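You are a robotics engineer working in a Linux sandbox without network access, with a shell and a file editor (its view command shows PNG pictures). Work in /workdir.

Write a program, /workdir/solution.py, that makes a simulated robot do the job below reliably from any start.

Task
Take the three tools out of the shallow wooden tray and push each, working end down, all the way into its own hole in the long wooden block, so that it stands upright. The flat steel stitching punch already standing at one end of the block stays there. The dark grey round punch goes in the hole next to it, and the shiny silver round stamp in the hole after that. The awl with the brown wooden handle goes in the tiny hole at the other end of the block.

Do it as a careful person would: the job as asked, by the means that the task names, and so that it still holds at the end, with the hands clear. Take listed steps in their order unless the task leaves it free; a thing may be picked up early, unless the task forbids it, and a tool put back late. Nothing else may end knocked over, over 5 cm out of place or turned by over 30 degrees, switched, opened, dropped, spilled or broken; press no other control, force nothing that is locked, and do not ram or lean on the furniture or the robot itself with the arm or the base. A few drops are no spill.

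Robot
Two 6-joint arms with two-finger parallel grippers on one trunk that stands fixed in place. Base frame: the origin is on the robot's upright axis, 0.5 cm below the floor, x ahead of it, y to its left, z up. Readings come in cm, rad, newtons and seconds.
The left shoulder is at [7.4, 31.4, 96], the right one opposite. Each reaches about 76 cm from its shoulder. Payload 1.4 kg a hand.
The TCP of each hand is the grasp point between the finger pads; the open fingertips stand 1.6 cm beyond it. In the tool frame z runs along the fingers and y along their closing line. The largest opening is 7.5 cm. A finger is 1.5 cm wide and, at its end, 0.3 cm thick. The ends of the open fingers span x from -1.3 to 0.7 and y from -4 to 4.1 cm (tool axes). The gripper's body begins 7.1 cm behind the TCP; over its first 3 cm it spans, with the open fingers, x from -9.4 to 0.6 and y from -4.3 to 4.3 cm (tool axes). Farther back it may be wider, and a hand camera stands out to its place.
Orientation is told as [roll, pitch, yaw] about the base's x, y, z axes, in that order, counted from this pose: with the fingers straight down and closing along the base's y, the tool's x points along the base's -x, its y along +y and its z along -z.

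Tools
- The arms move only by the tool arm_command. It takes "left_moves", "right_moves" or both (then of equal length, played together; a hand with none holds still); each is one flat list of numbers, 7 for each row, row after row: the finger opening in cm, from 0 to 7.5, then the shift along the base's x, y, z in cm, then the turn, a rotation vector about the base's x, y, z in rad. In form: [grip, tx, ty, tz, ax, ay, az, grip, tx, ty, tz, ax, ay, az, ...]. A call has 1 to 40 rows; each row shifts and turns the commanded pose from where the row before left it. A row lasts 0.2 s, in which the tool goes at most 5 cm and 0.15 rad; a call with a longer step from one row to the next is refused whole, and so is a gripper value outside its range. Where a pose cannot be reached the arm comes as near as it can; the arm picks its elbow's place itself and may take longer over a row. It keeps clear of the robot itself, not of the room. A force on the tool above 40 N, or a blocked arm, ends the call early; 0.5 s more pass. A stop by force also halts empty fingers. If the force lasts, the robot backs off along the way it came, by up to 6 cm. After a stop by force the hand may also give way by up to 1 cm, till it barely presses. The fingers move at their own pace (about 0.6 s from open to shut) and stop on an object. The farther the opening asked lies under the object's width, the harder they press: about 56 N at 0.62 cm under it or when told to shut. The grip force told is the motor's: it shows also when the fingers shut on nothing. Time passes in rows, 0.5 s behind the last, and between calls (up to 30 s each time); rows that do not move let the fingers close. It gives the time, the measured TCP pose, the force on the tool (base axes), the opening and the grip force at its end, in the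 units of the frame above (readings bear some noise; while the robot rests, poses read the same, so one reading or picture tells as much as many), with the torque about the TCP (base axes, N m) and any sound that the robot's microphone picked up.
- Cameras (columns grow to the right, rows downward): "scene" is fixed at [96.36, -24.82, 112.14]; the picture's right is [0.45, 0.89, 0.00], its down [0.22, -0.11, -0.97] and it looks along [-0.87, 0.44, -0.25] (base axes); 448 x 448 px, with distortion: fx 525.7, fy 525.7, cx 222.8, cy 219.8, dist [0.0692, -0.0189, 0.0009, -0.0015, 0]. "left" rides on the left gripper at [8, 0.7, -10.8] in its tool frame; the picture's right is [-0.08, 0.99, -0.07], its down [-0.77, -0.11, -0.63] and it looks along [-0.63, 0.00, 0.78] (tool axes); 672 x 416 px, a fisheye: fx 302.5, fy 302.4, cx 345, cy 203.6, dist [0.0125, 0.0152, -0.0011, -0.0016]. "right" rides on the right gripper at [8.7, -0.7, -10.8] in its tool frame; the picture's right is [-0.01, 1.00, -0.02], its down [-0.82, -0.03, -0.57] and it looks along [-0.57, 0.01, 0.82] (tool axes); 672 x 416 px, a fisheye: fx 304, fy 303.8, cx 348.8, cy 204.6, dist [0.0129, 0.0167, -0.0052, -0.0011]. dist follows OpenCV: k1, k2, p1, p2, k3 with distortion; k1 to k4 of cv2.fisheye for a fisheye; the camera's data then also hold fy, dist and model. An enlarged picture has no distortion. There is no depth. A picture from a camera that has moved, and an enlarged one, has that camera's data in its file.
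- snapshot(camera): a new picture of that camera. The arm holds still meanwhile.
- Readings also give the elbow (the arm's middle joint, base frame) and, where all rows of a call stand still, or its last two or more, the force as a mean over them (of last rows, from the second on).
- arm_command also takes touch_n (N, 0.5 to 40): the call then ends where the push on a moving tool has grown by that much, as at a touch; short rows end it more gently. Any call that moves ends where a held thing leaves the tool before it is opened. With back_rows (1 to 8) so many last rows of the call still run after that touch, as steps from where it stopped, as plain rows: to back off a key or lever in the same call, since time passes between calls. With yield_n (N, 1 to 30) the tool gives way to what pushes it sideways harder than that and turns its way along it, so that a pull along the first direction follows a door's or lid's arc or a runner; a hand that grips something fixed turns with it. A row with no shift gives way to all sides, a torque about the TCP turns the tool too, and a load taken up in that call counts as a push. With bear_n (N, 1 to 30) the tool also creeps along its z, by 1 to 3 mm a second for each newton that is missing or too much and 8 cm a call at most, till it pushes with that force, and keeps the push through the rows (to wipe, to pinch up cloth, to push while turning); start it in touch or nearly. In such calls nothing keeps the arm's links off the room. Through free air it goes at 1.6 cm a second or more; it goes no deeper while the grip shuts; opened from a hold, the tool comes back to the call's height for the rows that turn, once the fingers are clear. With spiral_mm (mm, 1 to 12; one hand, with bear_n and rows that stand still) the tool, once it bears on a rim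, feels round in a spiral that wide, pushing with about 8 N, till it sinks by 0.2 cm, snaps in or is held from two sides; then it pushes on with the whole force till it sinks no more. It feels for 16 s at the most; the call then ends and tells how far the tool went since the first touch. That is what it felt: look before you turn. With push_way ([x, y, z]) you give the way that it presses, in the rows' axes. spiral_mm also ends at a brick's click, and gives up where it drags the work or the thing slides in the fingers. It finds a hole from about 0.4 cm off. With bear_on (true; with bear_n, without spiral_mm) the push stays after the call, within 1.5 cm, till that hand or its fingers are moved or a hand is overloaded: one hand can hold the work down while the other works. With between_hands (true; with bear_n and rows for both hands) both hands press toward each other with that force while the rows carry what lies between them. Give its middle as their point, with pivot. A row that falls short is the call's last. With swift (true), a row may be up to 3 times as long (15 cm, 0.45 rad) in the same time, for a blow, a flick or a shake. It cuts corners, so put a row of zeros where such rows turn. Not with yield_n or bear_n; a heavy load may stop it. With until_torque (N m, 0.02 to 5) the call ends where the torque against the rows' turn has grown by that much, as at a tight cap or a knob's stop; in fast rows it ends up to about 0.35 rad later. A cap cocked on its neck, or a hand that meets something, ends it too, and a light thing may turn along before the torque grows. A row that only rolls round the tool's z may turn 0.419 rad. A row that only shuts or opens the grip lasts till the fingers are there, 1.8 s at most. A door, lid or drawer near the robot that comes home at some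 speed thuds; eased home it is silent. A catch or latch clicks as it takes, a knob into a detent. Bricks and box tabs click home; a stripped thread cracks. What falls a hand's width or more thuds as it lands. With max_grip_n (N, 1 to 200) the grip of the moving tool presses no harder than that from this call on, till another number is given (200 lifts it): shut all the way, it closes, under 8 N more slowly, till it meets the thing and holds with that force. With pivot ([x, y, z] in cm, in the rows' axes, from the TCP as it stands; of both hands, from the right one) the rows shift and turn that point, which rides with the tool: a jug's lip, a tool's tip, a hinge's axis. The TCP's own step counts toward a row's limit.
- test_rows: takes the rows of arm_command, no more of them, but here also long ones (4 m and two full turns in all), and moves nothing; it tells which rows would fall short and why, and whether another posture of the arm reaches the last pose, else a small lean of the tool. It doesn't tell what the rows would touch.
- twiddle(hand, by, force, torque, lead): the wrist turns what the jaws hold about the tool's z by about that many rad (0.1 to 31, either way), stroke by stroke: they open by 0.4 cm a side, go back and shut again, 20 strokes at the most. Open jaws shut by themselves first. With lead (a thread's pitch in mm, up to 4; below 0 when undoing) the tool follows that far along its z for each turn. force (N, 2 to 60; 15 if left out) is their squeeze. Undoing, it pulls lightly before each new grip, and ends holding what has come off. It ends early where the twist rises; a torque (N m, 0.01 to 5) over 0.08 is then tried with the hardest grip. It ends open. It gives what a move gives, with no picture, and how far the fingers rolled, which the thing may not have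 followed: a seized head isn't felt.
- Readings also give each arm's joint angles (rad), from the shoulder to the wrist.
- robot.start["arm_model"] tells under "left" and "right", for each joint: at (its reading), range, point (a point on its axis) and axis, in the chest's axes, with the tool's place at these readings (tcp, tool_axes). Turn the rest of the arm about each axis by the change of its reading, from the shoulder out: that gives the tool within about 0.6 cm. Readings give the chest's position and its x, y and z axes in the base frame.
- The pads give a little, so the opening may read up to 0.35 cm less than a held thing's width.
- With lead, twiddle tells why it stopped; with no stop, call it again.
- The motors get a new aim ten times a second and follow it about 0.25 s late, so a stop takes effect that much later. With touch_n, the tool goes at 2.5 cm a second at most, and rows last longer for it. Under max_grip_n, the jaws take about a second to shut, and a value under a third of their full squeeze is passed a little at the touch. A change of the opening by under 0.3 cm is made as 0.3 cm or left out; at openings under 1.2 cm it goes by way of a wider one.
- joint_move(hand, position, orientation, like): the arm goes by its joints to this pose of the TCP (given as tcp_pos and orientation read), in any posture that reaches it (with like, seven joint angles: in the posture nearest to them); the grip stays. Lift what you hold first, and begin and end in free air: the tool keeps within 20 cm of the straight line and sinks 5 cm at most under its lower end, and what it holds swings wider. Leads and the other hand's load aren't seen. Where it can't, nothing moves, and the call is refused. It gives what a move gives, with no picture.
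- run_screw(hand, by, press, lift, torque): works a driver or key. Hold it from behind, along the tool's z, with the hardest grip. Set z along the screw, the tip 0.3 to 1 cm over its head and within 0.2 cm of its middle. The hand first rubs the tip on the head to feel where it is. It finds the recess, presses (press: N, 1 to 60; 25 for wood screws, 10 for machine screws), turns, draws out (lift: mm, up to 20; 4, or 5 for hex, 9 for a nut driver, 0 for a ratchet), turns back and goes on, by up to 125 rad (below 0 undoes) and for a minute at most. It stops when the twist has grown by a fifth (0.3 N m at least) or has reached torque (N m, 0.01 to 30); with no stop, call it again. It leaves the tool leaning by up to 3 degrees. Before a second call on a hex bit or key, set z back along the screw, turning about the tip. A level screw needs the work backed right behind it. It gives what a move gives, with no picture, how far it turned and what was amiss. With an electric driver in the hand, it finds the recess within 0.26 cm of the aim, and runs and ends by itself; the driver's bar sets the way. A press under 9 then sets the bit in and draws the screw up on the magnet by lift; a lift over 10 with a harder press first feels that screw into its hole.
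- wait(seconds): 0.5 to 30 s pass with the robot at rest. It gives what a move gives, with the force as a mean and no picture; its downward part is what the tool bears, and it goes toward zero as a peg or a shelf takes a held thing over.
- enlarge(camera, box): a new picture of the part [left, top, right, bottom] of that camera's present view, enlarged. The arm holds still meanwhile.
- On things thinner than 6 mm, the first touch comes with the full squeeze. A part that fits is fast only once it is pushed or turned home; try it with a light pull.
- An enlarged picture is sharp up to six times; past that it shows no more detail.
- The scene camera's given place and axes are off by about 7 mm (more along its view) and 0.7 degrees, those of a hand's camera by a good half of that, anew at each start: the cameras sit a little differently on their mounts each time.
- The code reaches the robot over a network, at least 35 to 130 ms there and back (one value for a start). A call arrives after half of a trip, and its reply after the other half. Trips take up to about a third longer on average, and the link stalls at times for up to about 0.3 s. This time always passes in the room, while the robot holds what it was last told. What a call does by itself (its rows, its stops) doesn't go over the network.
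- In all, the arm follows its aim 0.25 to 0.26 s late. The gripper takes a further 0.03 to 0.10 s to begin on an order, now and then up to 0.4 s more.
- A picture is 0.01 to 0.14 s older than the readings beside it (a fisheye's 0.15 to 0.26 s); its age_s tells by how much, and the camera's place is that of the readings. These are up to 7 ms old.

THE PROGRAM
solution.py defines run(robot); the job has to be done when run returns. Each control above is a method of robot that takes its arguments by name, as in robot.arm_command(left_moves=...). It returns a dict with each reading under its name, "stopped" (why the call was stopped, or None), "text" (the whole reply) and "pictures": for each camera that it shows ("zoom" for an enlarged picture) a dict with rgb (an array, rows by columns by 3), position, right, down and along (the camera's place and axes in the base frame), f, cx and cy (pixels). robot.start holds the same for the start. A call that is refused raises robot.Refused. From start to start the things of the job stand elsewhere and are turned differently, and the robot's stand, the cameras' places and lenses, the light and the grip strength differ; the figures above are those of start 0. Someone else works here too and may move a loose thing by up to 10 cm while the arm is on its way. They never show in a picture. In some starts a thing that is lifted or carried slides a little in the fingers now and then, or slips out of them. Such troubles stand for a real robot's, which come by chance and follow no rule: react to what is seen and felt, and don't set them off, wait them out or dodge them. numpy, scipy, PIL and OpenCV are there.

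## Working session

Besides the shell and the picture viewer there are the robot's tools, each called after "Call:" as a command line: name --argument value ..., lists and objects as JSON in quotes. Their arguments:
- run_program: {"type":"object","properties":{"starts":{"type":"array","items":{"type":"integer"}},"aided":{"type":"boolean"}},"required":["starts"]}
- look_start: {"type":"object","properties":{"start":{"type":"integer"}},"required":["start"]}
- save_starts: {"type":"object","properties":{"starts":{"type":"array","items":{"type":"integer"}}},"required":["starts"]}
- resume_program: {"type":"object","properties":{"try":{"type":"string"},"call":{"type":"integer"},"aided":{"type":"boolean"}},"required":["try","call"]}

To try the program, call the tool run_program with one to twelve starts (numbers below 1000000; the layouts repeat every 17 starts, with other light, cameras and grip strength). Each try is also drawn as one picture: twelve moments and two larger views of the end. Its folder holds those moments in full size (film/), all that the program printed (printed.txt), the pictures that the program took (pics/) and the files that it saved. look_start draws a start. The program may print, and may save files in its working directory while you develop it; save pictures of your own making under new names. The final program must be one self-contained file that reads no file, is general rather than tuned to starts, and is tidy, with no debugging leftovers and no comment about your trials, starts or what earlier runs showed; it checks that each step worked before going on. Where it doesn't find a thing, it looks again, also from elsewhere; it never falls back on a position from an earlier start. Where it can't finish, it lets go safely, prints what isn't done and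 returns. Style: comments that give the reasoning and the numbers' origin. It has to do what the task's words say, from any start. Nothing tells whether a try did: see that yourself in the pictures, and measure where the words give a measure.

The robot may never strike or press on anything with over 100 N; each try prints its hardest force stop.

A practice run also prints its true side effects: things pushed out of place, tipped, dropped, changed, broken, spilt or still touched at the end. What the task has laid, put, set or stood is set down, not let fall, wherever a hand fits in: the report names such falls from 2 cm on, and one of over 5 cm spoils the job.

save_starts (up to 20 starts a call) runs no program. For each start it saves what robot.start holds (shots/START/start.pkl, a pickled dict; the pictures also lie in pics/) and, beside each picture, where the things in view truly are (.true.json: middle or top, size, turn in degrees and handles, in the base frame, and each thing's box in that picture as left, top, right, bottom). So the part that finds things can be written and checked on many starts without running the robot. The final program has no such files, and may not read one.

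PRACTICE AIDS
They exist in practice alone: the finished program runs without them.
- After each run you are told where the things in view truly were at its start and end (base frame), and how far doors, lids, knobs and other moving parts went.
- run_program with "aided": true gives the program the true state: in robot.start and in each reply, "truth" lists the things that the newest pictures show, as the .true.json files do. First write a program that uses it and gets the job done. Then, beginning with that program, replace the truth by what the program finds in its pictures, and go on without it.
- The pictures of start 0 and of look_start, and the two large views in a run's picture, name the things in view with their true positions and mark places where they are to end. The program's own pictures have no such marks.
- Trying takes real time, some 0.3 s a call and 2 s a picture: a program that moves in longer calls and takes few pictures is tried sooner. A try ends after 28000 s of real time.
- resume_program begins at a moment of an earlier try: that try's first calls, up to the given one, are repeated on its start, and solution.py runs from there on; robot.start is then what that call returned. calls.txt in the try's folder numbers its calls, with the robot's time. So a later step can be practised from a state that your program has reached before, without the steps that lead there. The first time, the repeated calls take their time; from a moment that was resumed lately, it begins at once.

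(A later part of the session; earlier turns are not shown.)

Call:
run_program --starts '[500,501,502,503,504,505,506,507,508,509,510,511]'

```text
start 500: the program ran to its end; ended at 432 s after 182 calls; force stops 0; side effects: none; picture: runs/026_start500/film.png
truly, at the start (base frame, cm): round hole punch middle [41.1, 15.2, 80.9], turned -92.0 degrees; round hole punch hole top [41.4, -15.1, 80.6], turned -99.0 degrees; star stamp middle [40.8, 9.0, 80.9], turned -92.0 degrees; star stamp hole top [40.6, -19.9, 80.6], turned -99.0 degrees; scratch awl middle [41.7, 5.4, 81.6], turned 166.0 degrees; awl hole top [39.9, -24.6, 80.6], turned -99.0 degrees; stitching punch middle [42.1, -10.4, 86.1], turned 71.0 degrees; tool block middle [41.0, -17.5, 81.8], turned -99.0 degrees; spare harness needle middle [51.7, -20.9, 79.9], turned -87.0 degrees; waxed thread middle [55.3, -40.8, 79.9]; opened needle packet middle [61.4, -8.9, 79.9], its own corners [[58.0, -5.4, 79.8], [58.2, -12.6, 79.8], [64.8, -12.4, 79.8], [64.6, -5.2, 79.8]], 100% lying open; finished work tray middle [42.0, 8.9, 81.1], turned -92.0 degrees; bone folder middle [64.6, -17.0, 80.1], turned -30.0 degrees; leather key fob holder middle [63.8, -31.7, 81.0], turned -153.0 degrees; clamp screw middle [63.2, -1.3, 88.3], turned to 0.0 degrees (shut 0.0, open 720.0); thread burner middle [59.2, -51.9, 80.7], turned -29.0 degrees
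truly, at the end (base frame, cm): round hole punch middle [41.5, -15.1, 85.6], turned -146.0 degrees; round hole punch hole top [41.4, -15.2, 80.6], turned -99.0 degrees; star stamp middle [40.8, -19.8, 85.9], turned 2.0 degrees; star stamp hole top [40.6, -19.9, 80.6], turned -99.0 degrees; scratch awl middle [40.2, -24.7, 86.4], turned 97.0 degrees; awl hole top [39.9, -24.6, 80.6], turned -99.0 degrees; stitching punch middle [42.1, -10.4, 86.1], turned 71.0 degrees; tool block middle [41.0, -17.5, 81.8], turned -99.0 degrees; spare harness needle middle [51.7, -26.7, 79.9], turned -51.0 degrees; waxed thread middle [55.3, -40.8, 79.9]; spare harness needle middle [51.7, -20.9, 79.9], turned -87.0 degrees; finished work tray middle [41.9, 8.7, 81.1], turned -92.0 degrees; thread burner middle [59.2, -51.9, 80.7], turned -29.0 degrees; car key fob unlock button middle [62.1, -31.8, 81.4], slid to -0.0 (shut 0.0, open 0.1); broken needle point middle [56.1, -20.5, 79.9], turned -105.0 degrees; spare harness needle middle [58.7, -24.3, 79.9], turned -62.0 degrees
truly, parts that move: clamp screw turns from 0 (shut) to 720 (open) degrees: 0 at the start, 0 to 0 on the way, 0 at the end; pliers handle turns from 11 (shut) to 0 (open) degrees: 11 at the start, 11 to 11 on the way, 11 at the end; car key fob unlock button slides from 0 (shut) to 1 (open) mm: -0 at the start, -0 to -0 on the way, -0 at the end; clamp jaw slides from 0 (shut) to 8 (open) mm: 0 at the start, 0 to 0 on the way, 0 at the end; car key fob lock button slides from 0 (shut) to 1 (open) mm: -0 at the start, -0 to -0 on the way, -0 at the end; red key loop rivet slides from 0 (shut) to 2 (open) mm: -0 at the start, -0 to -0 on the way, -0 at the end

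start 501: the program ran to its end; ended at 760 s after 287 calls; force stops 0; side effects: none; picture: runs/026_start501/film.png
truly, at the start (base frame, cm): round hole punch middle [50.5, 1.6, 81.3], turned -77.0 degrees; round hole punch hole top [50.4, -26.5, 81.0], turned -77.0 degrees; star stamp middle [51.9, -3.9, 81.3], turned -77.0 degrees; star stamp hole top [51.6, -31.1, 81.0], turned -77.0 degrees; scratch awl middle [53.0, -6.3, 82.0], turned 147.0 degrees; awl hole top [52.7, -35.8, 81.0], turned -77.0 degrees; stitching punch middle [49.3, -21.8, 86.5], turned 103.0 degrees; tool block middle [51.0, -28.8, 82.2], turned -77.0 degrees; finished work tray middle [52.5, -3.0, 81.4], turned -77.0 degrees; waxed thread middle [62.9, -42.1, 80.3]
truly, at the end (base frame, cm): round hole punch middle [50.6, -26.5, 86.0], turned -95.0 degrees; round hole punch hole top [50.5, -26.5, 81.0], turned -77.0 degrees; star stamp middle [51.7, -31.0, 86.3], turned 162.0 degrees; star stamp hole top [51.6, -31.1, 81.0], turned -77.0 degrees; scratch awl middle [52.9, -35.7, 86.8], turned 104.0 degrees; awl hole top [52.7, -35.8, 81.0], turned -77.0 degrees; stitching punch middle [49.4, -21.8, 86.5], turned 103.0 degrees; tool block middle [51.0, -28.8, 82.2], turned -77.0 degrees; spare harness needle middle [62.5, -29.6, 80.3], turned -149.0 degrees; spare harness needle middle [62.4, -28.8, 80.3], turned -134.0 degrees; waxed thread middle [62.9, -42.1, 80.3]; spare harness needle middle [60.5, -21.7, 80.3], turned -118.0 degrees; broken needle point middle [63.9, -24.9, 80.3], turned -49.0 degrees; car key fob unlock button middle [69.7, -34.8, 81.8], slid to -0.0 (shut 0.0, open 0.1); car key fob lock button middle [70.3, -36.0, 81.8], slid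 to -0.0 (shut 0.0, open 0.1); harness needle middle [68.7, -46.7, 80.3], turned 95.0 degrees
truly, parts that move: thread burner button slides from 0 (shut) to 2 (open) mm: -0 at the start, -0 to -0 on the way, -0 at the end; car key fob unlock button slides from 0 (shut) to 1 (open) mm: -0 at the start, -0 to -0 on the way, -0 at the end; car key fob lock button slides from 0 (shut) to 1 (open) mm: -0 at the start, -0 to -0 on the way, -0 at the end; clamp screw turns from 0 (shut) to 720 (open) degrees: 0 at the start, 0 to 0 on the way, 0 at the end; clamp jaw slides from 0 (shut) to 8 (open) mm: 0 at the start, 0 to 0 on the way, 0 at the end
the round stamp has slipped out of the fingers
the left hand got no firm hold of the round stamp
the left hand got no firm hold of the round stamp
the left hand got no firm hold of the round stamp
the left hand got no firm hold of the round stamp

start 502: the program ran to its end; ended at 517 s after 208 calls; force stops 0; side effects: none; picture: runs/026_start502/film.png
truly, at the start (base frame, cm): round hole punch middle [45.2, 4.9, 80.4], turned -105.0 degrees; round hole punch hole top [46.4, -24.2, 80.1], turned -73.0 degrees; star stamp middle [43.7, -0.9, 80.4], turned -104.0 degrees; star stamp hole top [47.8, -28.7, 80.1], turned -73.0 degrees; scratch awl middle [43.8, -4.6, 81.1], turned 21.0 degrees; awl hole top [49.2, -33.3, 80.1], turned -73.0 degrees; stitching punch middle [44.9, -19.6, 85.6], turned 107.0 degrees; tool block middle [47.1, -26.5, 81.3], turned -73.0 degrees; finished work tray middle [44.8, -1.4, 80.5], turned -105.0 degrees; thread burner middle [55.4, -49.4, 80.1], turned -20.0 degrees; waxed thread middle [64.4, -38.1, 79.7]; leather key fob holder middle [68.0, -28.6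, 80.5], turned -147.0 degrees; punching pad middle [70.2, 36.8, 82.8], turned -92.0 degrees; opened needle packet middle [63.3, -6.2, 79.4], its own corners [[59.5, -3.1, 79.3], [60.6, -10.2, 79.3], [67.1, -9.3, 79.3], [66.1, -2.2, 79.3]], 100% lying open; bone folder middle [67.3, -13.9, 79.6], turned -24.0 degrees; granite slab middle [70.2, 36.8, 80.9], turned -89.0 degrees
truly, at the end (base frame, cm): round hole punch middle [46.5, -24.2, 85.1], turned -85.0 degrees; round hole punch hole top [46.4, -24.2, 80.1], turned -73.0 degrees; star stamp middle [48.0, -28.8, 85.3], turned -150.0 degrees; star stamp hole top [47.8, -28.7, 80.1], turned -73.0 degrees; scratch awl middle [49.5, -33.4, 85.8], turned 103.0 degrees; awl hole top [49.2, -33.3, 80.1], turned -73.0 degrees; stitching punch middle [45.0, -19.6, 85.6], turned 107.0 degrees; tool block middle [47.1, -26.5, 81.3], turned -73.0 degrees; thread burner middle [55.4, -49.4, 80.1], turned -20.0 degrees; thread burner button middle [56.7, -49.8, 81.0], slid to -0.0 (shut 0.0, open 0.2); spare harness needle middle [55.6, -22.4, 79.3], turned -117.0 degrees; spare harness needle middle [57.9, -23.8, 79.3], turned -83.0 degrees; harness needle middle [63.1, -41.3, 79.4], turned 46.0 degrees; waxed thread middle [64.4, -38.1, 79.7]; car key fob unlock button middle [66.3, -28.8, 80.9], slid to -0.0 (shut 0.0, open 0.1); car key fob lock button middle [67.0, -30.0, 80.9], slid to -0.0 (shut 0.0, open 0.1)
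truly, parts that move: thread burner button slides from 0 (shut) to 2 (open) mm: -0 at the start, -0 to -0 on the way, -0 at the end; car key fob unlock button slides from 0 (shut) to 1 (open) mm: -0 at the start, -0 to -0 on the way, -0 at the end; car key fob lock button slides from 0 (shut) to 1 (open) mm: -0 at the start, -0 to -0 on the way, -0 at the end; clamp screw turns from 0 (shut) to 720 (open) degrees: 0 at the start, 0 to 0 on the way, 0 at the end; clamp jaw slides from 0 (shut) to 8 (open) mm: 0 at the start, 0 to 0 on the way, 0 at the end; red key loop ring turns from -140 (shut) to 140 (open) degrees: -0 at the start, -0 to -0 on the way, -0 at the end
the round punch is no longer where it was seen

start 503: the program ran to its end; ended at 472 s after 192 calls; force stops 0; side effects: none; picture: runs/026_start503/film.png
truly, at the start (base frame, cm): round hole punch middle [50.4, 27.8, 81.3], turned -103.0 degrees; round hole punch hole top [53.1, -3.5, 80.9], turned -102.0 degrees; star stamp middle [49.0, 21.8, 81.3], turned -103.0 degrees; star stamp hole top [52.1, -8.2, 80.9], turned -102.0 degrees; scratch awl middle [49.1, 18.0, 82.0], turned 155.0 degrees; awl hole top [51.1, -12.9, 80.9], turned -102.0 degrees; stitching punch middle [54.1, 1.2, 86.5], turned -102.0 degrees; tool block middle [52.6, -5.9, 82.2], turned -102.0 degrees; finished work tray middle [50.0, 21.4, 81.5], turned -103.0 degrees; clamp screw middle [68.6, -3.7, 88.7], turned to 0.0 degrees (shut 0.0, open 720.0)
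truly, at the end (base frame, cm): round hole punch middle [53.3, -3.4, 86.0], turned 19.0 degrees; round hole punch hole top [53.1, -3.5, 80.9], turned -102.0 degrees; star stamp middle [52.3, -8.1, 86.2], turned 25.0 degrees; star stamp hole top [52.1, -8.2, 80.9], turned -102.0 degrees; scratch awl middle [51.3, -13.0, 86.7], turned 123.0 degrees; awl hole top [51.2, -12.9, 80.9], turned -102.0 degrees; stitching punch middle [54.1, 1.2, 86.5], turned -102.0 degrees; finished work tray middle [50.0, 21.4, 81.5], turned -103.0 degrees; waxed thread middle [64.1, -42.4, 80.3]; spare harness needle middle [62.1, -24.7, 80.2], turned -58.0 degrees; spare harness needle middle [64.6, -29.1, 80.2], turned -90.0 degrees; thread burner middle [62.8, -57.6, 81.0], turned -81.0 degrees; tool block middle [52.6, -5.9, 82.2], turned -102.0 degrees; car key fob unlock button middle [69.1, -34.1, 81.8], slid to -0.0 (shut 0.0, open 0.1); car key fob lock button middle [69.8, -35.3, 81.8], slid to -0.0 (shut 0.0, open 0.1); broken needle point middle [65.6, -21.4, 80.2], turned -118.0 degrees
truly, parts that move: clamp screw turns from 0 (shut) to 720 (open) degrees: 0 at the start, 0 to 0 on the way, 0 at the end; thread burner button slides from 0 (shut) to 2 (open) mm: -0 at the start, -0 to -0 on the way, -0 at the end; car key fob unlock button slides from 0 (shut) to 1 (open) mm: -0 at the start, -0 to -0 on the way, -0 at the end; car key fob lock button slides from 0 (shut) to 1 (open) mm: -0 at the start, -0 to -0 on the way, -0 at the end; clamp jaw slides from 0 (shut) to 8 (open) mm: 0 at the start, 0 to 0 on the way, 0 at the end; red key loop ring turns from -140 (shut) to 140 (open) degrees: -0 at the start, -0 to -0 on the way, -0 at the end; red key loop rivet slides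 from 0 (shut) to 2 (open) mm: 0 at the start, 0 to 0 on the way, 0 at the end
two looks at the round stamp do not agree

start 504: the program ran to its end; ended at 411 s after 169 calls; force stops 0; side effects: none; picture: runs/026_start504/film.png
truly, at the start (base frame, cm): round hole punch middle [42.9, 8.2, 80.9], turned -82.0 degrees; round hole punch hole top [46.3, -23.3, 80.6], turned -73.0 degrees; star stamp middle [44.1, 1.6, 80.9], turned -82.0 degrees; star stamp hole top [47.6, -27.9, 80.6], turned -73.0 degrees; scratch awl middle [45.1, -1.0, 81.6], turned 142.0 degrees; awl hole top [49.0, -32.5, 80.6], turned -73.0 degrees; stitching punch middle [44.9, -18.7, 86.1], turned 107.0 degrees; tool block middle [47.0, -25.6, 81.8], turned -73.0 degrees; finished work tray middle [44.9, 2.5, 81.0], turned -82.0 degrees; punching pad middle [64.7, 35.4, 83.2], turned -86.0 degrees; granite slab middle [64.7, 35.4, 81.3], turned -83.0 degrees; leather offcut middle [60.3, 16.9, 80.0], turned 10.0 degrees; opened needle packet middle [63.2, -7.7, 79.9], its own corners [[59.3, -4.7, 79.8], [60.5, -11.8, 79.8], [67.0, -10.7, 79.8], [65.9, -3.6, 79.8]], 100% lying open; waxed thread middle [64.7, -41.2, 79.9]; bone folder middle [67.4, -15.3, 80.1], turned -23.0 degrees; leather key fob holder middle [68.4, -30.0, 81.0], turned -146.0 degrees
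truly, at the end (base frame, cm): round hole punch middle [46.4, -23.3, 85.6], turned -123.0 degrees; round hole punch hole top [46.3, -23.3, 80.6], turned -73.0 degrees; star stamp middle [47.8, -27.9, 85.9], turned -151.0 degrees; star stamp hole top [47.7, -27.9, 80.6], turned -73.0 degrees; scratch awl middle [49.3, -32.4, 86.4], turned 113.0 degrees; awl hole top [49.0, -32.5, 80.6], turned -73.0 degrees; stitching punch middle [44.9, -18.7, 86.1], turned 107.0 degrees; tool block middle [47.0, -25.6, 81.8], turned -73.0 degrees; spare harness needle middle [59.4, -27.2, 79.9], turned -137.0 degrees; broken needle point middle [56.5, -19.3, 79.9], turned -95.0 degrees; punching pad middle [64.7, 35.4, 83.2], turned -86.0 degrees; spare harness needle middle [62.5, -26.3, 79.9], turned -119.0 degrees; granite slab middle [64.7, 35.4, 81.3], turned -83.0 degrees; waxed thread middle [64.7, -41.2, 79.9]; car key fob unlock button middle [66.7, -30.3, 81.4], slid to -0.0 (shut 0.0, open 0.1); spare harness needle middle [62.9, -20.2, 79.9], turned -53.0 degrees
truly, parts that move: car key fob unlock button slides from 0 (shut) to 1 (open) mm: -0 at the start, -0 to -0 on the way, -0 at the end; clamp screw turns from 0 (shut) to 720 (open) degrees: 0 at the start, 0 to 0 on the way, 0 at the end; clamp jaw slides from 0 (shut) to 8 (open) mm: 0 at the start, 0 to 0 on the way, 0 at the end; car key fob lock button slides from 0 (shut) to 1 (open) mm: -0 at the start, -0 to -0 on the way, -0 at the end

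start 505: the program ran to its end; ended at 442 s after 181 calls; force stops 0; side effects: none; picture: runs/026_start505/film.png
truly, at the start (base frame, cm): round hole punch middle [48.8, 22.1, 80.4], turned -73.0 degrees; round hole punch hole top [57.0, -6.5, 80.1], turned -67.0 degrees; star stamp middle [50.6, 17.2, 80.4], turned -73.0 degrees; star stamp hole top [58.9, -10.9, 80.1], turned -67.0 degrees; scratch awl middle [51.8, 14.5, 81.1], turned 150.0 degrees; awl hole top [60.8, -15.3, 80.1], turned -67.0 degrees; stitching punch middle [55.2, -2.1, 85.6], turned -69.0 degrees; tool block middle [58.0, -8.7, 81.3], turned -67.0 degrees; finished work tray middle [51.1, 17.7, 80.5], turned -73.0 degrees; spare harness needle middle [67.1, -16.4, 79.4], turned -70.0 degrees
truly, at the end (base frame, cm): round hole punch middle [57.2, -6.6, 85.1], turned -119.0 degrees; round hole punch hole top [57.1, -6.5, 80.1], turned -67.0 degrees; star stamp middle [59.1, -10.9, 85.4], turned -117.0 degrees; star stamp hole top [58.9, -10.9, 80.1], turned -67.0 degrees; scratch awl middle [61.0, -15.2, 85.9], turned 125.0 degrees; awl hole top [60.8, -15.3, 80.1], turned -67.0 degrees; stitching punch middle [55.2, -2.1, 85.6], turned -69.0 degrees; finished work tray middle [51.0, 17.8, 80.5], turned -73.0 degrees; tool block middle [58.0, -8.7, 81.3], turned -67.0 degrees
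truly, parts that move: clamp screw turns from 0 (shut) to 720 (open) degrees: 0 at the start, 0 to 0 on the way, 0 at the end; clamp jaw slides from 0 (shut) to 8 (open) mm: 0 at the start, 0 to 0 on the way, 0 at the end; car key fob lock button slides from 0 (shut) to 1 (open) mm: -0 at the start, -0 to -0 on the way, -0 at the end; car key fob unlock button slides from 0 (shut) to 1 (open) mm: -0 at the start, -0 to -0 on the way, -0 at the end

start 506: the program ran to its end; ended at 476 s after 191 calls; force stops 0; side effects: none; picture: runs/026_start506/film.png
truly, at the start (base frame, cm): round hole punch middle [41.2, 37.7, 82.1], turned -72.0 degrees; round hole punch hole top [48.0, 7.2, 81.8], turned -89.0 degrees; star stamp middle [43.1, 31.8, 82.1], turned -72.0 degrees; star stamp hole top [48.1, 2.4, 81.8], turned -89.0 degrees; scratch awl middle [45.1, 28.6, 82.8], turned -174.0 degrees; awl hole top [48.1, -2.4, 81.8], turned -89.0 degrees; stitching punch middle [47.9, 12.0, 87.3], turned -75.0 degrees; finished work tray middle [44.2, 32.0, 82.3], turned -72.0 degrees; tool block middle [48.0, 4.8, 83.0], turned -89.0 degrees; clamp jaw middle [64.1, 19.8, 89.6], slid to 0.0 (shut 0.0, open 0.8); clamp screw middle [64.7, 12.0, 89.5], turned to 0.0 degrees (shut 0.0, open 720.0); leather offcut middle [66.9, 29.9, 81.1], turned 87.0 degrees; opened needle packet middle [64.3, 4.3, 81.1], its own corners [[60.3, 7.1, 81.0], [61.9, 0.0, 81.0], [68.3, 1.5, 81.0], [66.8, 8.5, 81.0]], 100% lying open
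truly, at the end (base frame, cm): round hole punch middle [48.1, 7.4, 86.8], turned 38.0 degrees; round hole punch hole top [48.0, 7.2, 81.8], turned -89.0 degrees; star stamp middle [48.2, 2.5, 87.0], turned 33.0 degrees; star stamp hole top [48.1, 2.4, 81.8], turned -89.0 degrees; scratch awl middle [48.4, -2.8, 87.5], turned 130.0 degrees; awl hole top [48.2, -2.4, 81.8], turned -89.0 degrees; stitching punch middle [47.9, 12.0, 87.3], turned -75.0 degrees; finished work tray middle [44.3, 31.9, 82.3], turned -72.0 degrees; clamp jaw middle [64.1, 19.8, 89.6], slid to 0.0 (shut 0.0, open 0.8); thread burner middle [65.7, -42.2, 81.8], turned -73.0 degrees; tool block middle [48.0, 4.8, 83.0], turned -89.0 degrees; spare harness needle middle [60.1, -15.4, 81.1], turned -59.0 degrees; waxed thread middle [65.9, -25.0, 81.0]; leather offcut middle [66.9, 29.9, 81.1], turned 87.0 degrees; punching pad middle [67.9, 47.7, 84.2], turned -87.0 degrees; spare harness needle middle [60.9, -13.7, 81.1], turned -46.0 degrees
truly, parts that move: clamp jaw slides from 0 (shut) to 8 (open) mm: 0 at the start, 0 to 0 on the way, 0 at the end; clamp screw turns from 0 (shut) to 720 (open) degrees: 0 at the start, 0 to 0 on the way, 0 at the end; thread burner button slides from 0 (shut) to 2 (open) mm: -0 at the start, -0 to -0 on the way, -0 at the end; car key fob unlock button slides from 0 (shut) to 1 (open) mm: -0 at the start, -0 to -0 on the way, -0 at the end; car key fob lock button slides from 0 (shut) to 1 (open) mm: -0 at the start, -0 to -0 on the way, -0 at the end

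start 507: the program ran to its end; ended at 412 s after 174 calls; force stops 0; side effects: none; picture: runs/026_start507/film.png
truly, at the start (base frame, cm): round hole punch middle [46.9, 24.2, 81.1], turned -78.0 degrees; round hole punch hole top [53.5, -4.4, 80.8], turned -85.0 degrees; star stamp middle [48.1, 18.1, 81.1], turned -78.0 degrees; star stamp hole top [54.0, -9.2, 80.8], turned -85.0 degrees; scratch awl middle [49.8, 14.7, 81.8], turned 180.0 degrees; awl hole top [54.5, -14.0, 80.8], turned -85.0 degrees; stitching punch middle [53.1, 0.3, 86.3], turned -99.0 degrees; tool block middle [53.8, -6.8, 82.0], turned -85.0 degrees; spare harness needle middle [62.6, -16.0, 80.1], turned -75.0 degrees; spare harness needle middle [62.9, -7.6, 80.1], turned -111.0 degrees; broken needle point middle [63.0, -5.0, 80.1], turned -113.0 degrees; finished work tray middle [49.3, 18.2, 81.3], turned -78.0 degrees
truly, at the end (base frame, cm): round hole punch middle [53.7, -4.4, 85.8], turned 28.0 degrees; round hole punch hole top [53.6, -4.4, 80.8], turned -84.0 degrees; star stamp middle [54.2, -9.1, 86.1], turned 32.0 degrees; star stamp hole top [54.0, -9.2, 80.8], turned -84.0 degrees; scratch awl middle [54.7, -14.0, 86.6], turned 110.0 degrees; awl hole top [54.5, -14.0, 80.8], turned -84.0 degrees; stitching punch middle [53.1, 0.3, 86.3], turned -99.0 degrees; finished work tray middle [49.2, 18.5, 81.3], turned -78.0 degrees; leather offcut middle [63.5, 26.6, 80.2], turned 1.0 degrees; tool block middle [53.8, -6.8, 82.0], turned -84.0 degrees; thread burner middle [68.8, -40.0, 80.9], turned -22.0 degrees; spare harness needle middle [62.6, -16.0, 80.1], turned -75.0 degrees; thread burner button middle [70.0, -40.5, 81.8],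 slid to -0.0 (shut 0.0, open 0.2); clamp jaw middle [68.8, 17.4, 88.7], slid to 0.0 (shut 0.0, open 0.8)
truly, parts that move: clamp jaw slides from 0 (shut) to 8 (open) mm: 0 at the start, 0 to 0 on the way, 0 at the end; thread burner button slides from 0 (shut) to 2 (open) mm: -0 at the start, -0 to -0 on the way, -0 at the end; clamp screw turns from 0 (shut) to 720 (open) degrees: 0 at the start, 0 to 0 on the way, 0 at the end; car key fob unlock button slides from 0 (shut) to 1 (open) mm: -0 at the start, -0 to -0 on the way, -0 at the end; car key fob lock button slides from 0 (shut) to 1 (open) mm: -0 at the start, -0 to -0 on the way, -0 at the end

start 508: the program ran to its end; ended at 461 s after 179 calls; force stops 0; side effects: none; picture: runs/026_start508/film.png
truly, at the start (base frame, cm): round hole punch middle [47.1, 4.7, 80.8], turned -101.0 degrees; round hole punch hole top [51.3, -26.7, 80.5], turned -67.0 degrees; star stamp middle [46.1, -1.2, 80.8], turned -101.0 degrees; star stamp hole top [53.2, -31.1, 80.5], turned -67.0 degrees; scratch awl middle [46.4, -4.8, 81.5], turned 25.0 degrees; awl hole top [55.0, -35.5, 80.5], turned -67.0 degrees; stitching punch middle [49.5, -22.3, 86.0], turned 127.0 degrees; tool block middle [52.2, -28.9, 81.7], turned -67.0 degrees; finished work tray middle [47.1, -1.5, 80.9], turned -101.0 degrees; clamp jaw middle [65.8, 17.6, 88.3], slid to 0.0 (shut 0.0, open 0.8); punching pad middle [69.7, 45.5, 83.2], turned -88.0 degrees; granite slab middle [69.7, 45.5, 81.2], turned -85.0 degrees; waxed thread middle [67.3, -30.7, 80.0]
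truly, at the end (base frame, cm): round hole punch middle [51.5, -26.7, 85.5], turned -130.0 degrees; round hole punch hole top [51.3, -26.7, 80.5], turned -67.0 degrees; star stamp middle [53.3, -31.1, 85.7], turned -85.0 degrees; star stamp hole top [53.2, -31.1, 80.5], turned -67.0 degrees; scratch awl middle [55.2, -35.0, 86.2], turned 99.0 degrees; awl hole top [55.0, -35.5, 80.5], turned -67.0 degrees; stitching punch middle [49.5, -22.2, 86.0], turned 127.0 degrees; tool block middle [52.3, -28.9, 81.7], turned -67.0 degrees; clamp jaw middle [65.8, 17.6, 88.3], slid to 0.0 (shut 0.0, open 0.8); waxed thread middle [67.3, -30.7, 80.0]; punching pad middle [69.7, 45.5, 83.2], turned -88.0 degrees; harness needle middle [69.5, -30.1, 79.7], turned 54.0 degrees; finished work tray middle [46.7, -1.5, 80.9], turned -101.0 degrees; granite slab middle [69.7, 45.5, 81.2], turned -85.0 degrees
truly, parts that move: clamp jaw slides from 0 (shut) to 8 (open) mm: 0 at the start, 0 to 0 on the way, 0 at the end; car key fob unlock button slides from 0 (shut) to 1 (open) mm: -0 at the start, -0 to -0 on the way, -0 at the end; clamp screw turns from 0 (shut) to 720 (open) degrees: 0 at the start, 0 to 0 on the way, 0 at the end; car key fob lock button slides from 0 (shut) to 1 (open) mm: -0 at the start, -0 to -0 on the way, -0 at the end; thread burner button slides from 0 (shut) to 2 (open) mm: -0 at the start, -0 to -0 on the way, -0 at the end; pliers handle turns from 11 (shut) to 0 (open) degrees: 11 at the start, 11 to 11 on the way, 11 at the end

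start 509: the program ran to its end; ended at 504 s after 203 calls; force stops 0; side effects: none; picture: runs/026_start509/film.png
truly, at the start (base frame, cm): round hole punch middle [44.9, 4.0, 80.6], turned -96.0 degrees; round hole punch hole top [46.5, -23.2, 80.3], turned -88.0 degrees; star stamp middle [44.5, -1.6, 80.6], turned -96.0 degrees; star stamp hole top [46.7, -28.0, 80.3], turned -88.0 degrees; scratch awl middle [44.7, -4.3, 81.3], turned 128.0 degrees; awl hole top [46.8, -32.8, 80.3], turned -88.0 degrees; stitching punch middle [46.3, -18.4, 85.8], turned 92.0 degrees; tool block middle [46.6, -25.6, 81.5], turned -88.0 degrees; spare harness needle middle [58.5, -26.8, 79.6], turned -82.0 degrees; finished work tray middle [45.3, -1.0, 80.7], turned -96.0 degrees; waxed thread middle [58.4, -40.5, 79.6]; thread burner middle [53.4, -52.0, 80.4], turned -55.0 degrees; thread burner button middle [54.2, -53.1, 81.3], slid to -0.0 (shut 0.0, open 0.2); leather key fob holder middle [67.3, -32.8, 80.7], turned -151.0 degrees; opened needle packet middle [64.3, -10.1, 79.6], its own corners [[60.8, -6.7, 79.6], [61.3, -13.9, 79.6], [67.9, -13.4, 79.6], [67.4, -6.3, 79.6]], 100% lying open; bone folder middle [67.7, -18.1, 79.9], turned -28.0 degrees
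truly, at the end (base frame, cm): round hole punch middle [46.6, -23.2, 85.4], turned -154.0 degrees; round hole punch hole top [46.5, -23.2, 80.3], turned -88.0 degrees; star stamp middle [46.8, -28.0, 85.6], turned -153.0 degrees; star stamp hole top [46.7, -28.0, 80.3], turned -88.0 degrees; scratch awl middle [47.1, -32.9, 86.1], turned 94.0 degrees; awl hole top [46.9, -32.8, 80.3], turned -88.0 degrees; stitching punch middle [46.3, -18.4, 85.8], turned 92.0 degrees; tool block middle [46.6, -25.6, 81.5], turned -88.0 degrees; thread burner middle [53.4, -52.0, 80.4], turned -55.0 degrees; spare harness needle middle [54.3, -23.2, 79.6], turned -43.0 degrees; waxed thread middle [58.4, -40.5, 79.6]; spare harness needle middle [58.5, -26.8, 79.6], turned -82.0 degrees; spare harness needle middle [56.8, -19.1, 79.6], turned -116.0 degrees; car key fob unlock button middle [65.5, -32.9, 81.1], slid to -0.0 (shut 0.0, open 0.1); car key fob lock button middle [66.2, -34.1, 81.1], slid to -0.0 (shut 0.0, open 0.1); harness needle middle [65.0, -44.5, 79.6], turned 75.0 degrees
truly, parts that move: thread burner button slides from 0 (shut) to 2 (open) mm: -0 at the start, -0 to -0 on the way, -0 at the end; car key fob unlock button slides from 0 (shut) to 1 (open) mm: -0 at the start, -0 to -0 on the way, -0 at the end; car key fob lock button slides from 0 (shut) to 1 (open) mm: -0 at the start, -0 to -0 on the way, -0 at the end; clamp screw turns from 0 (shut) to 720 (open) degrees: 0 at the start, 0 to 0 on the way, 0 at the end; clamp jaw slides from 0 (shut) to 8 (open) mm: 0 at the start, 0 to 0 on the way, 0 at the end
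what looked like the awl lying there is something else

start 510: the program ran to its end; ended at 455 s after 185 calls; force stops 0; side effects: none; picture: runs/026_start510/film.png
truly, at the start (base frame, cm): round hole punch middle [40.2, 27.8, 81.5], turned -96.0 degrees; round hole punch hole top [46.7, 1.3, 81.3], turned -91.0 degrees; star stamp middle [39.7, 22.1, 81.5], turned -96.0 degrees; star stamp hole top [46.6, -3.5, 81.3], turned -91.0 degrees; scratch awl middle [39.9, 19.5, 82.2], turned 128.0 degrees; awl hole top [46.5, -8.3, 81.3], turned -91.0 degrees; stitching punch middle [46.8, 6.1, 86.8], turned -99.0 degrees; finished work tray middle [40.5, 22.8, 81.7], turned -96.0 degrees; tool block middle [46.6, -1.1, 82.5], turned -91.0 degrees; leather offcut middle [57.4, 22.8, 80.6], turned 19.0 degrees; clamp jaw middle [61.8, 16.1, 89.1], slid to 0.0 (shut 0.0, open 0.8); clamp screw middle [62.7, 8.4, 89.0], turned to 0.0 degrees (shut 0.0, open 720.0); opened needle packet middle [62.6, 0.6, 80.6], its own corners [[58.5, 3.2, 80.5], [60.3, -3.7, 80.5], [66.7, -2.1, 80.5], [64.9, 4.9, 80.5]], 100% lying open; punching pad middle [64.7, 44.1, 83.6], turned -86.0 degrees; leather offcut middle [67.9, 27.9, 80.6], turned -14.0 degrees; granite slab middle [64.7, 44.1, 81.9], turned -83.0 degrees
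truly, at the end (base frame, cm): round hole punch middle [46.9, 1.4, 86.3], turned -162.0 degrees; round hole punch hole top [46.7, 1.3, 81.3], turned -91.0 degrees; star stamp middle [46.7, -3.6, 86.5], turned 30.0 degrees; star stamp hole top [46.6, -3.5, 81.3], turned -91.0 degrees; scratch awl middle [46.7, -8.3, 87.0], turned 91.0 degrees; awl hole top [46.5, -8.3, 81.3], turned -91.0 degrees; stitching punch middle [46.8, 6.1, 86.8], turned -99.0 degrees; finished work tray middle [40.6, 23.2, 81.7], turned -96.0 degrees; leather offcut middle [57.4, 22.8, 80.6], turned 19.0 degrees; clamp jaw middle [61.8, 16.1, 89.1], slid to 0.0 (shut 0.0, open 0.8); punching pad middle [64.7, 44.1, 83.6], turned -86.0 degrees; granite slab middle [64.7, 44.1, 81.9], turned -83.0 degrees; thread burner middle [65.4, -45.8, 81.3], turned -72.0 degrees; spare harness needle middle [60.2, -17.6, 80.5], turned -63.0 degrees; waxed thread middle [67.7, -34.6, 80.6]; tool block middle [46.6, -1.1, 82.5], turned -91.0 degrees
truly, parts that move: clamp jaw slides from 0 (shut) to 8 (open) mm: 0 at the start, 0 to 0 on the way, 0 at the end; clamp screw turns from 0 (shut) to 720 (open) degrees: 0 at the start, 0 to 0 on the way, 0 at the end; thread burner button slides from 0 (shut) to 2 (open) mm: -0 at the start, -0 to -0 on the way, -0 at the end; car key fob unlock button slides from 0 (shut) to 1 (open) mm: -0 at the start, -0 to -0 on the way, -0 at the end; red key loop rivet slides from 0 (shut) to 2 (open) mm: 0 at the start, 0 to 0 on the way, 0 at the end

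start 511: the program ran to its end; ended at 431 s after 177 calls; force stops 0; side effects: none; picture: runs/026_start511/film.png
truly, at the start (base frame, cm): round hole punch middle [43.2, 27.2, 80.4], turned -96.0 degrees; round hole punch hole top [47.8, -5.3, 80.0], turned -94.0 degrees; star stamp middle [42.5, 20.8, 80.4], turned -96.0 degrees; star stamp hole top [47.5, -10.1, 80.0], turned -94.0 degrees; scratch awl middle [43.5, 16.5, 81.1], turned 6.0 degrees; awl hole top [47.1, -14.8, 80.0], turned -94.0 degrees; stitching punch middle [48.2, -0.5, 85.5], turned -98.0 degrees; tool block middle [47.7, -7.7, 81.2], turned -94.0 degrees; spare harness needle middle [56.0, -11.8, 79.3], turned -111.0 degrees; broken needle point middle [57.1, -4.4, 79.3], turned -88.0 degrees; spare harness needle middle [60.7, -15.8, 79.3], turned -116.0 degrees; finished work tray middle [43.5, 20.6, 80.6], turned -96.0 degrees; opened needle packet middle [63.2, 1.4, 79.3], its own corners [[59.2, 4.3, 79.3], [60.6, -2.8, 79.3], [67.1, -1.6, 79.3], [65.7, 5.5, 79.3]], 100% lying open; waxed thread middle [62.2, -30.0, 79.5]; clamp screw middle [63.8, 9.1, 87.8], turned to 0.0 degrees (shut 0.0, open 720.0); bone folder middle [67.5, -6.1, 79.6], turned -21.0 degrees
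truly, at the end (base frame, cm): round hole punch middle [48.0, -5.2, 85.1], turned 7.0 degrees; round hole punch hole top [47.9, -5.3, 80.0], turned -94.0 degrees; star stamp middle [47.7, -10.0, 85.3], turned 7.0 degrees; star stamp hole top [47.5, -10.1, 80.0], turned -94.0 degrees; scratch awl middle [47.4, -14.8, 85.8], turned 99.0 degrees; awl hole top [47.2, -14.8, 80.0], turned -94.0 degrees; stitching punch middle [48.2, -0.5, 85.5], turned -98.0 degrees; finished work tray middle [43.6, 20.8, 80.6], turned -96.0 degrees; waxed thread middle [62.2, -30.0, 79.5]; thread burner middle [63.3, -42.5, 80.1], turned -105.0 degrees; clamp jaw middle [63.4, 16.9, 87.9], slid to 0.0 (shut 0.0, open 0.8); tool block middle [47.7, -7.7, 81.2], turned -94.0 degrees; punching pad middle [65.8, 45.1, 82.7], turned -87.0 degrees; granite slab middle [65.8, 45.1, 80.8], turned -84.0 degrees; spare harness needle middle [56.0, -11.8, 79.3], turned -111.0 degrees; spare harness needle middle [60.7, -15.8, 79.3], turned -116.0 degrees
truly, parts that move: clamp screw turns from 0 (shut) to 720 (open) degrees: 0 at the start, 0 to 0 on the way, 0 at the end; clamp jaw slides from 0 (shut) to 8 (open) mm: 0 at the start, 0 to 0 on the way, 0 at the end; thread burner button slides from 0 (shut) to 2 (open) mm: -0 at the start, -0 to -0 on the way, -0 at the end; car key fob unlock button slides from 0 (shut) to 1 (open) mm: -0 at the start, -0 to -0 on the way, -0 at the end; car key fob lock button slides from 0 (shut) to 1 (open) mm: -0 at the start, -0 to -0 on the way, -0 at the end
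```

```bash
cd /workdir && cp solution.py old/final_026.py && python dev/mont.py 4 450 $(for s in $(seq 500 511); do ls runs/026_start$s/pics/*.png | tail -1; done); ls runs/026_start501 runs/026_start501/pics | head -20
```

```text
runs/026_start501:
calls.txt
film
film.png
pics
printed.txt
solution.py

runs/026_start501/pics:
000_left.json
000_left.png
000_right.json
000_right.png
000_scene.json
000_scene.png
002_zoom.json
002_zoom.png
004_zoom.json
004_zoom.png
007_zoom.json
```

View /workdir/dev/m.png

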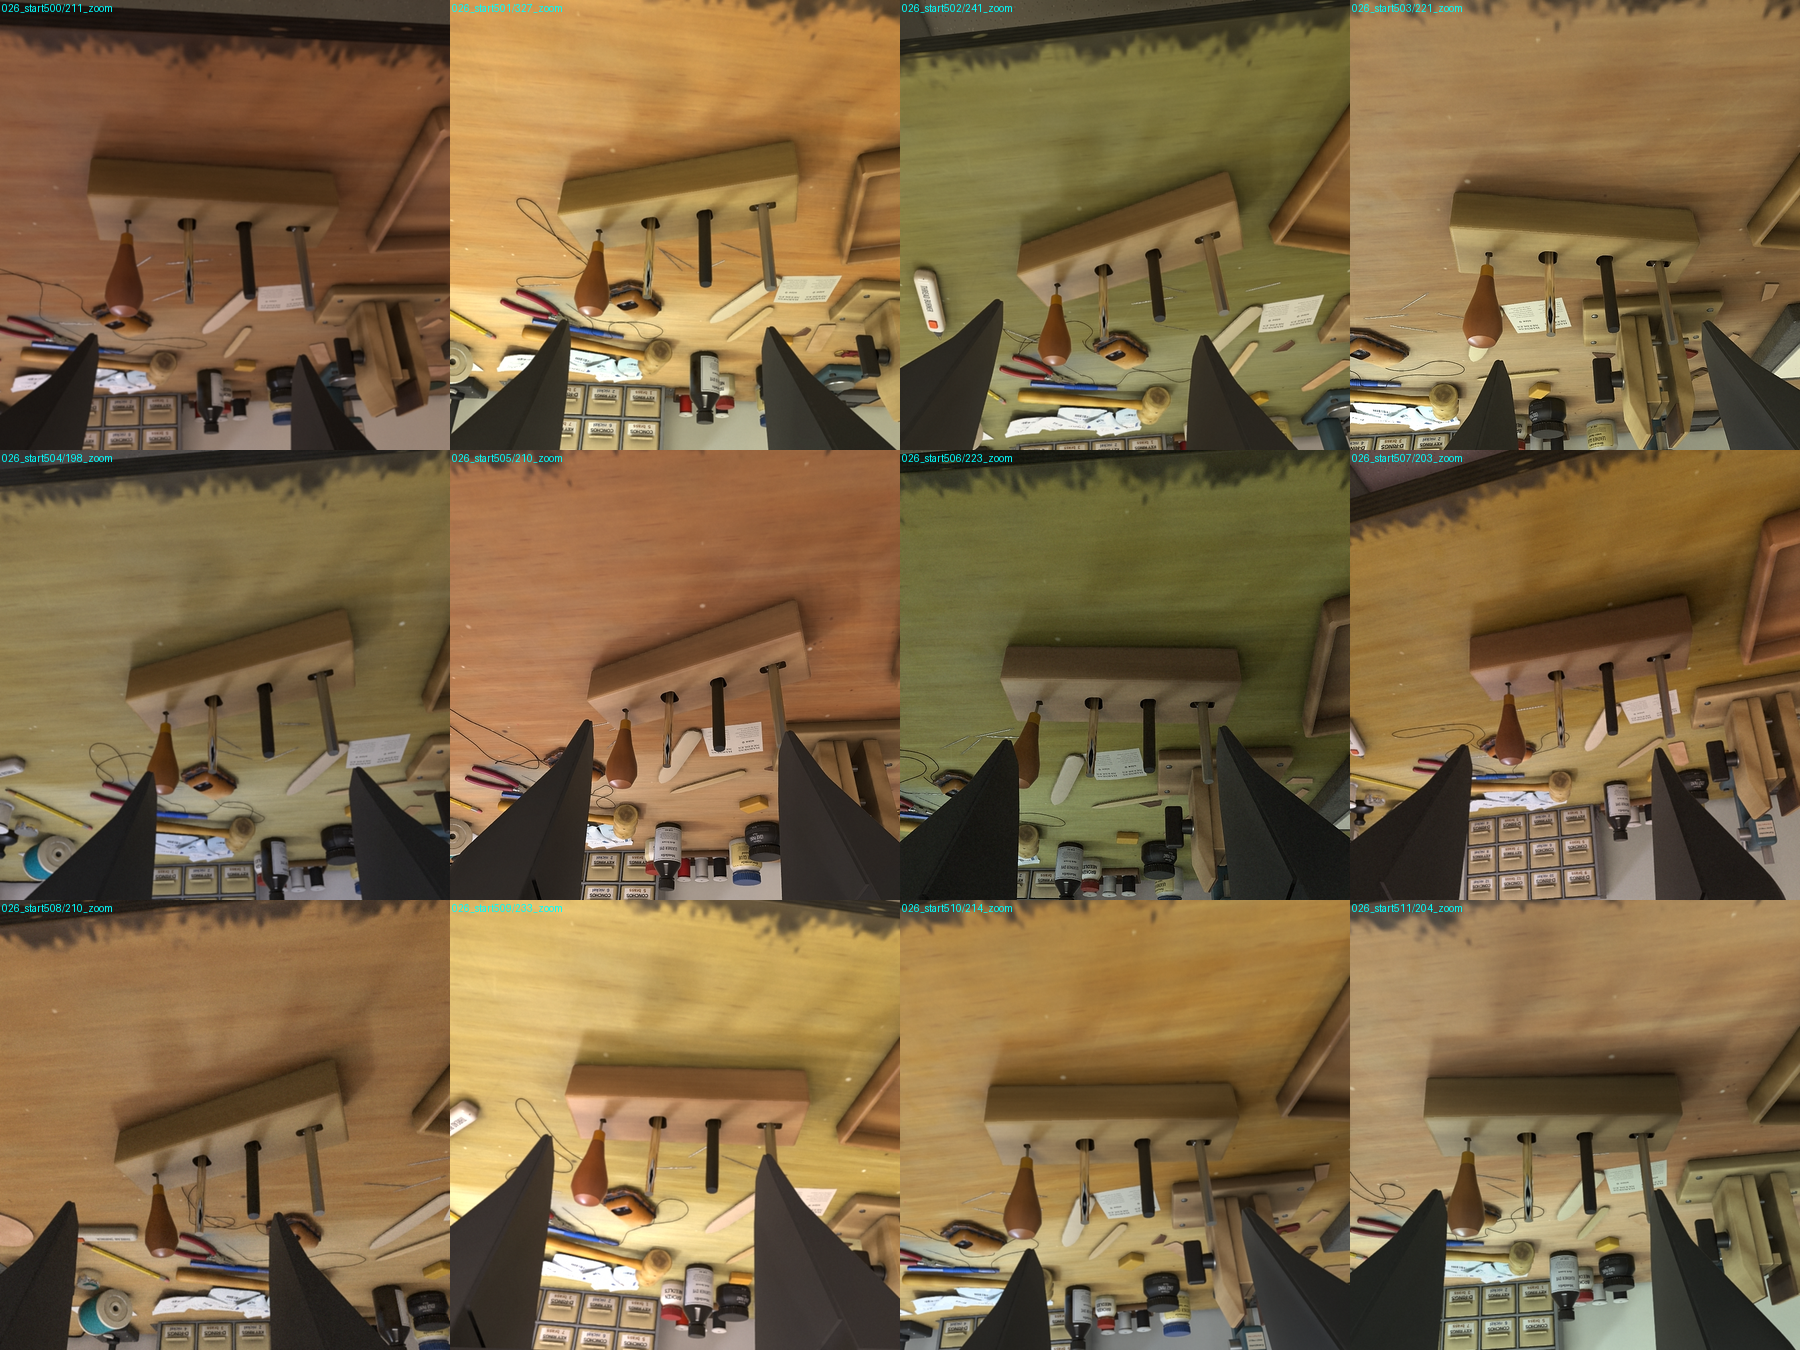

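```bash
cd /workdir && ls runs/026_start501/pics/*zoom.png | sed 's/.*\///;s/_zoom.png//' | tr '\n' ' '; python dev/mont.py 6 300 $(ls runs/026_start501/pics/*zoom.png | sed -n 29,64p)
```

```text
002 004 007 010 012 016 020 024 026 032 034 037 047 049 052 061 066 067 069 070 073 074 076 077 079 080 085 086 090 094 097 100 104 106 109 117 119 122 125 129 131 133 141 143 146 156 158 161 171 173 175 185 188 190 202 205 209 211 214 216 218 226 228 231 238 242 243 245 246 248 249 251 252 254 255 257 258 262 263 267 270 273 275 279 281 283 290 292 295 302 305 306 308 309 312 313 315 316 318 319 323 324 327 
```

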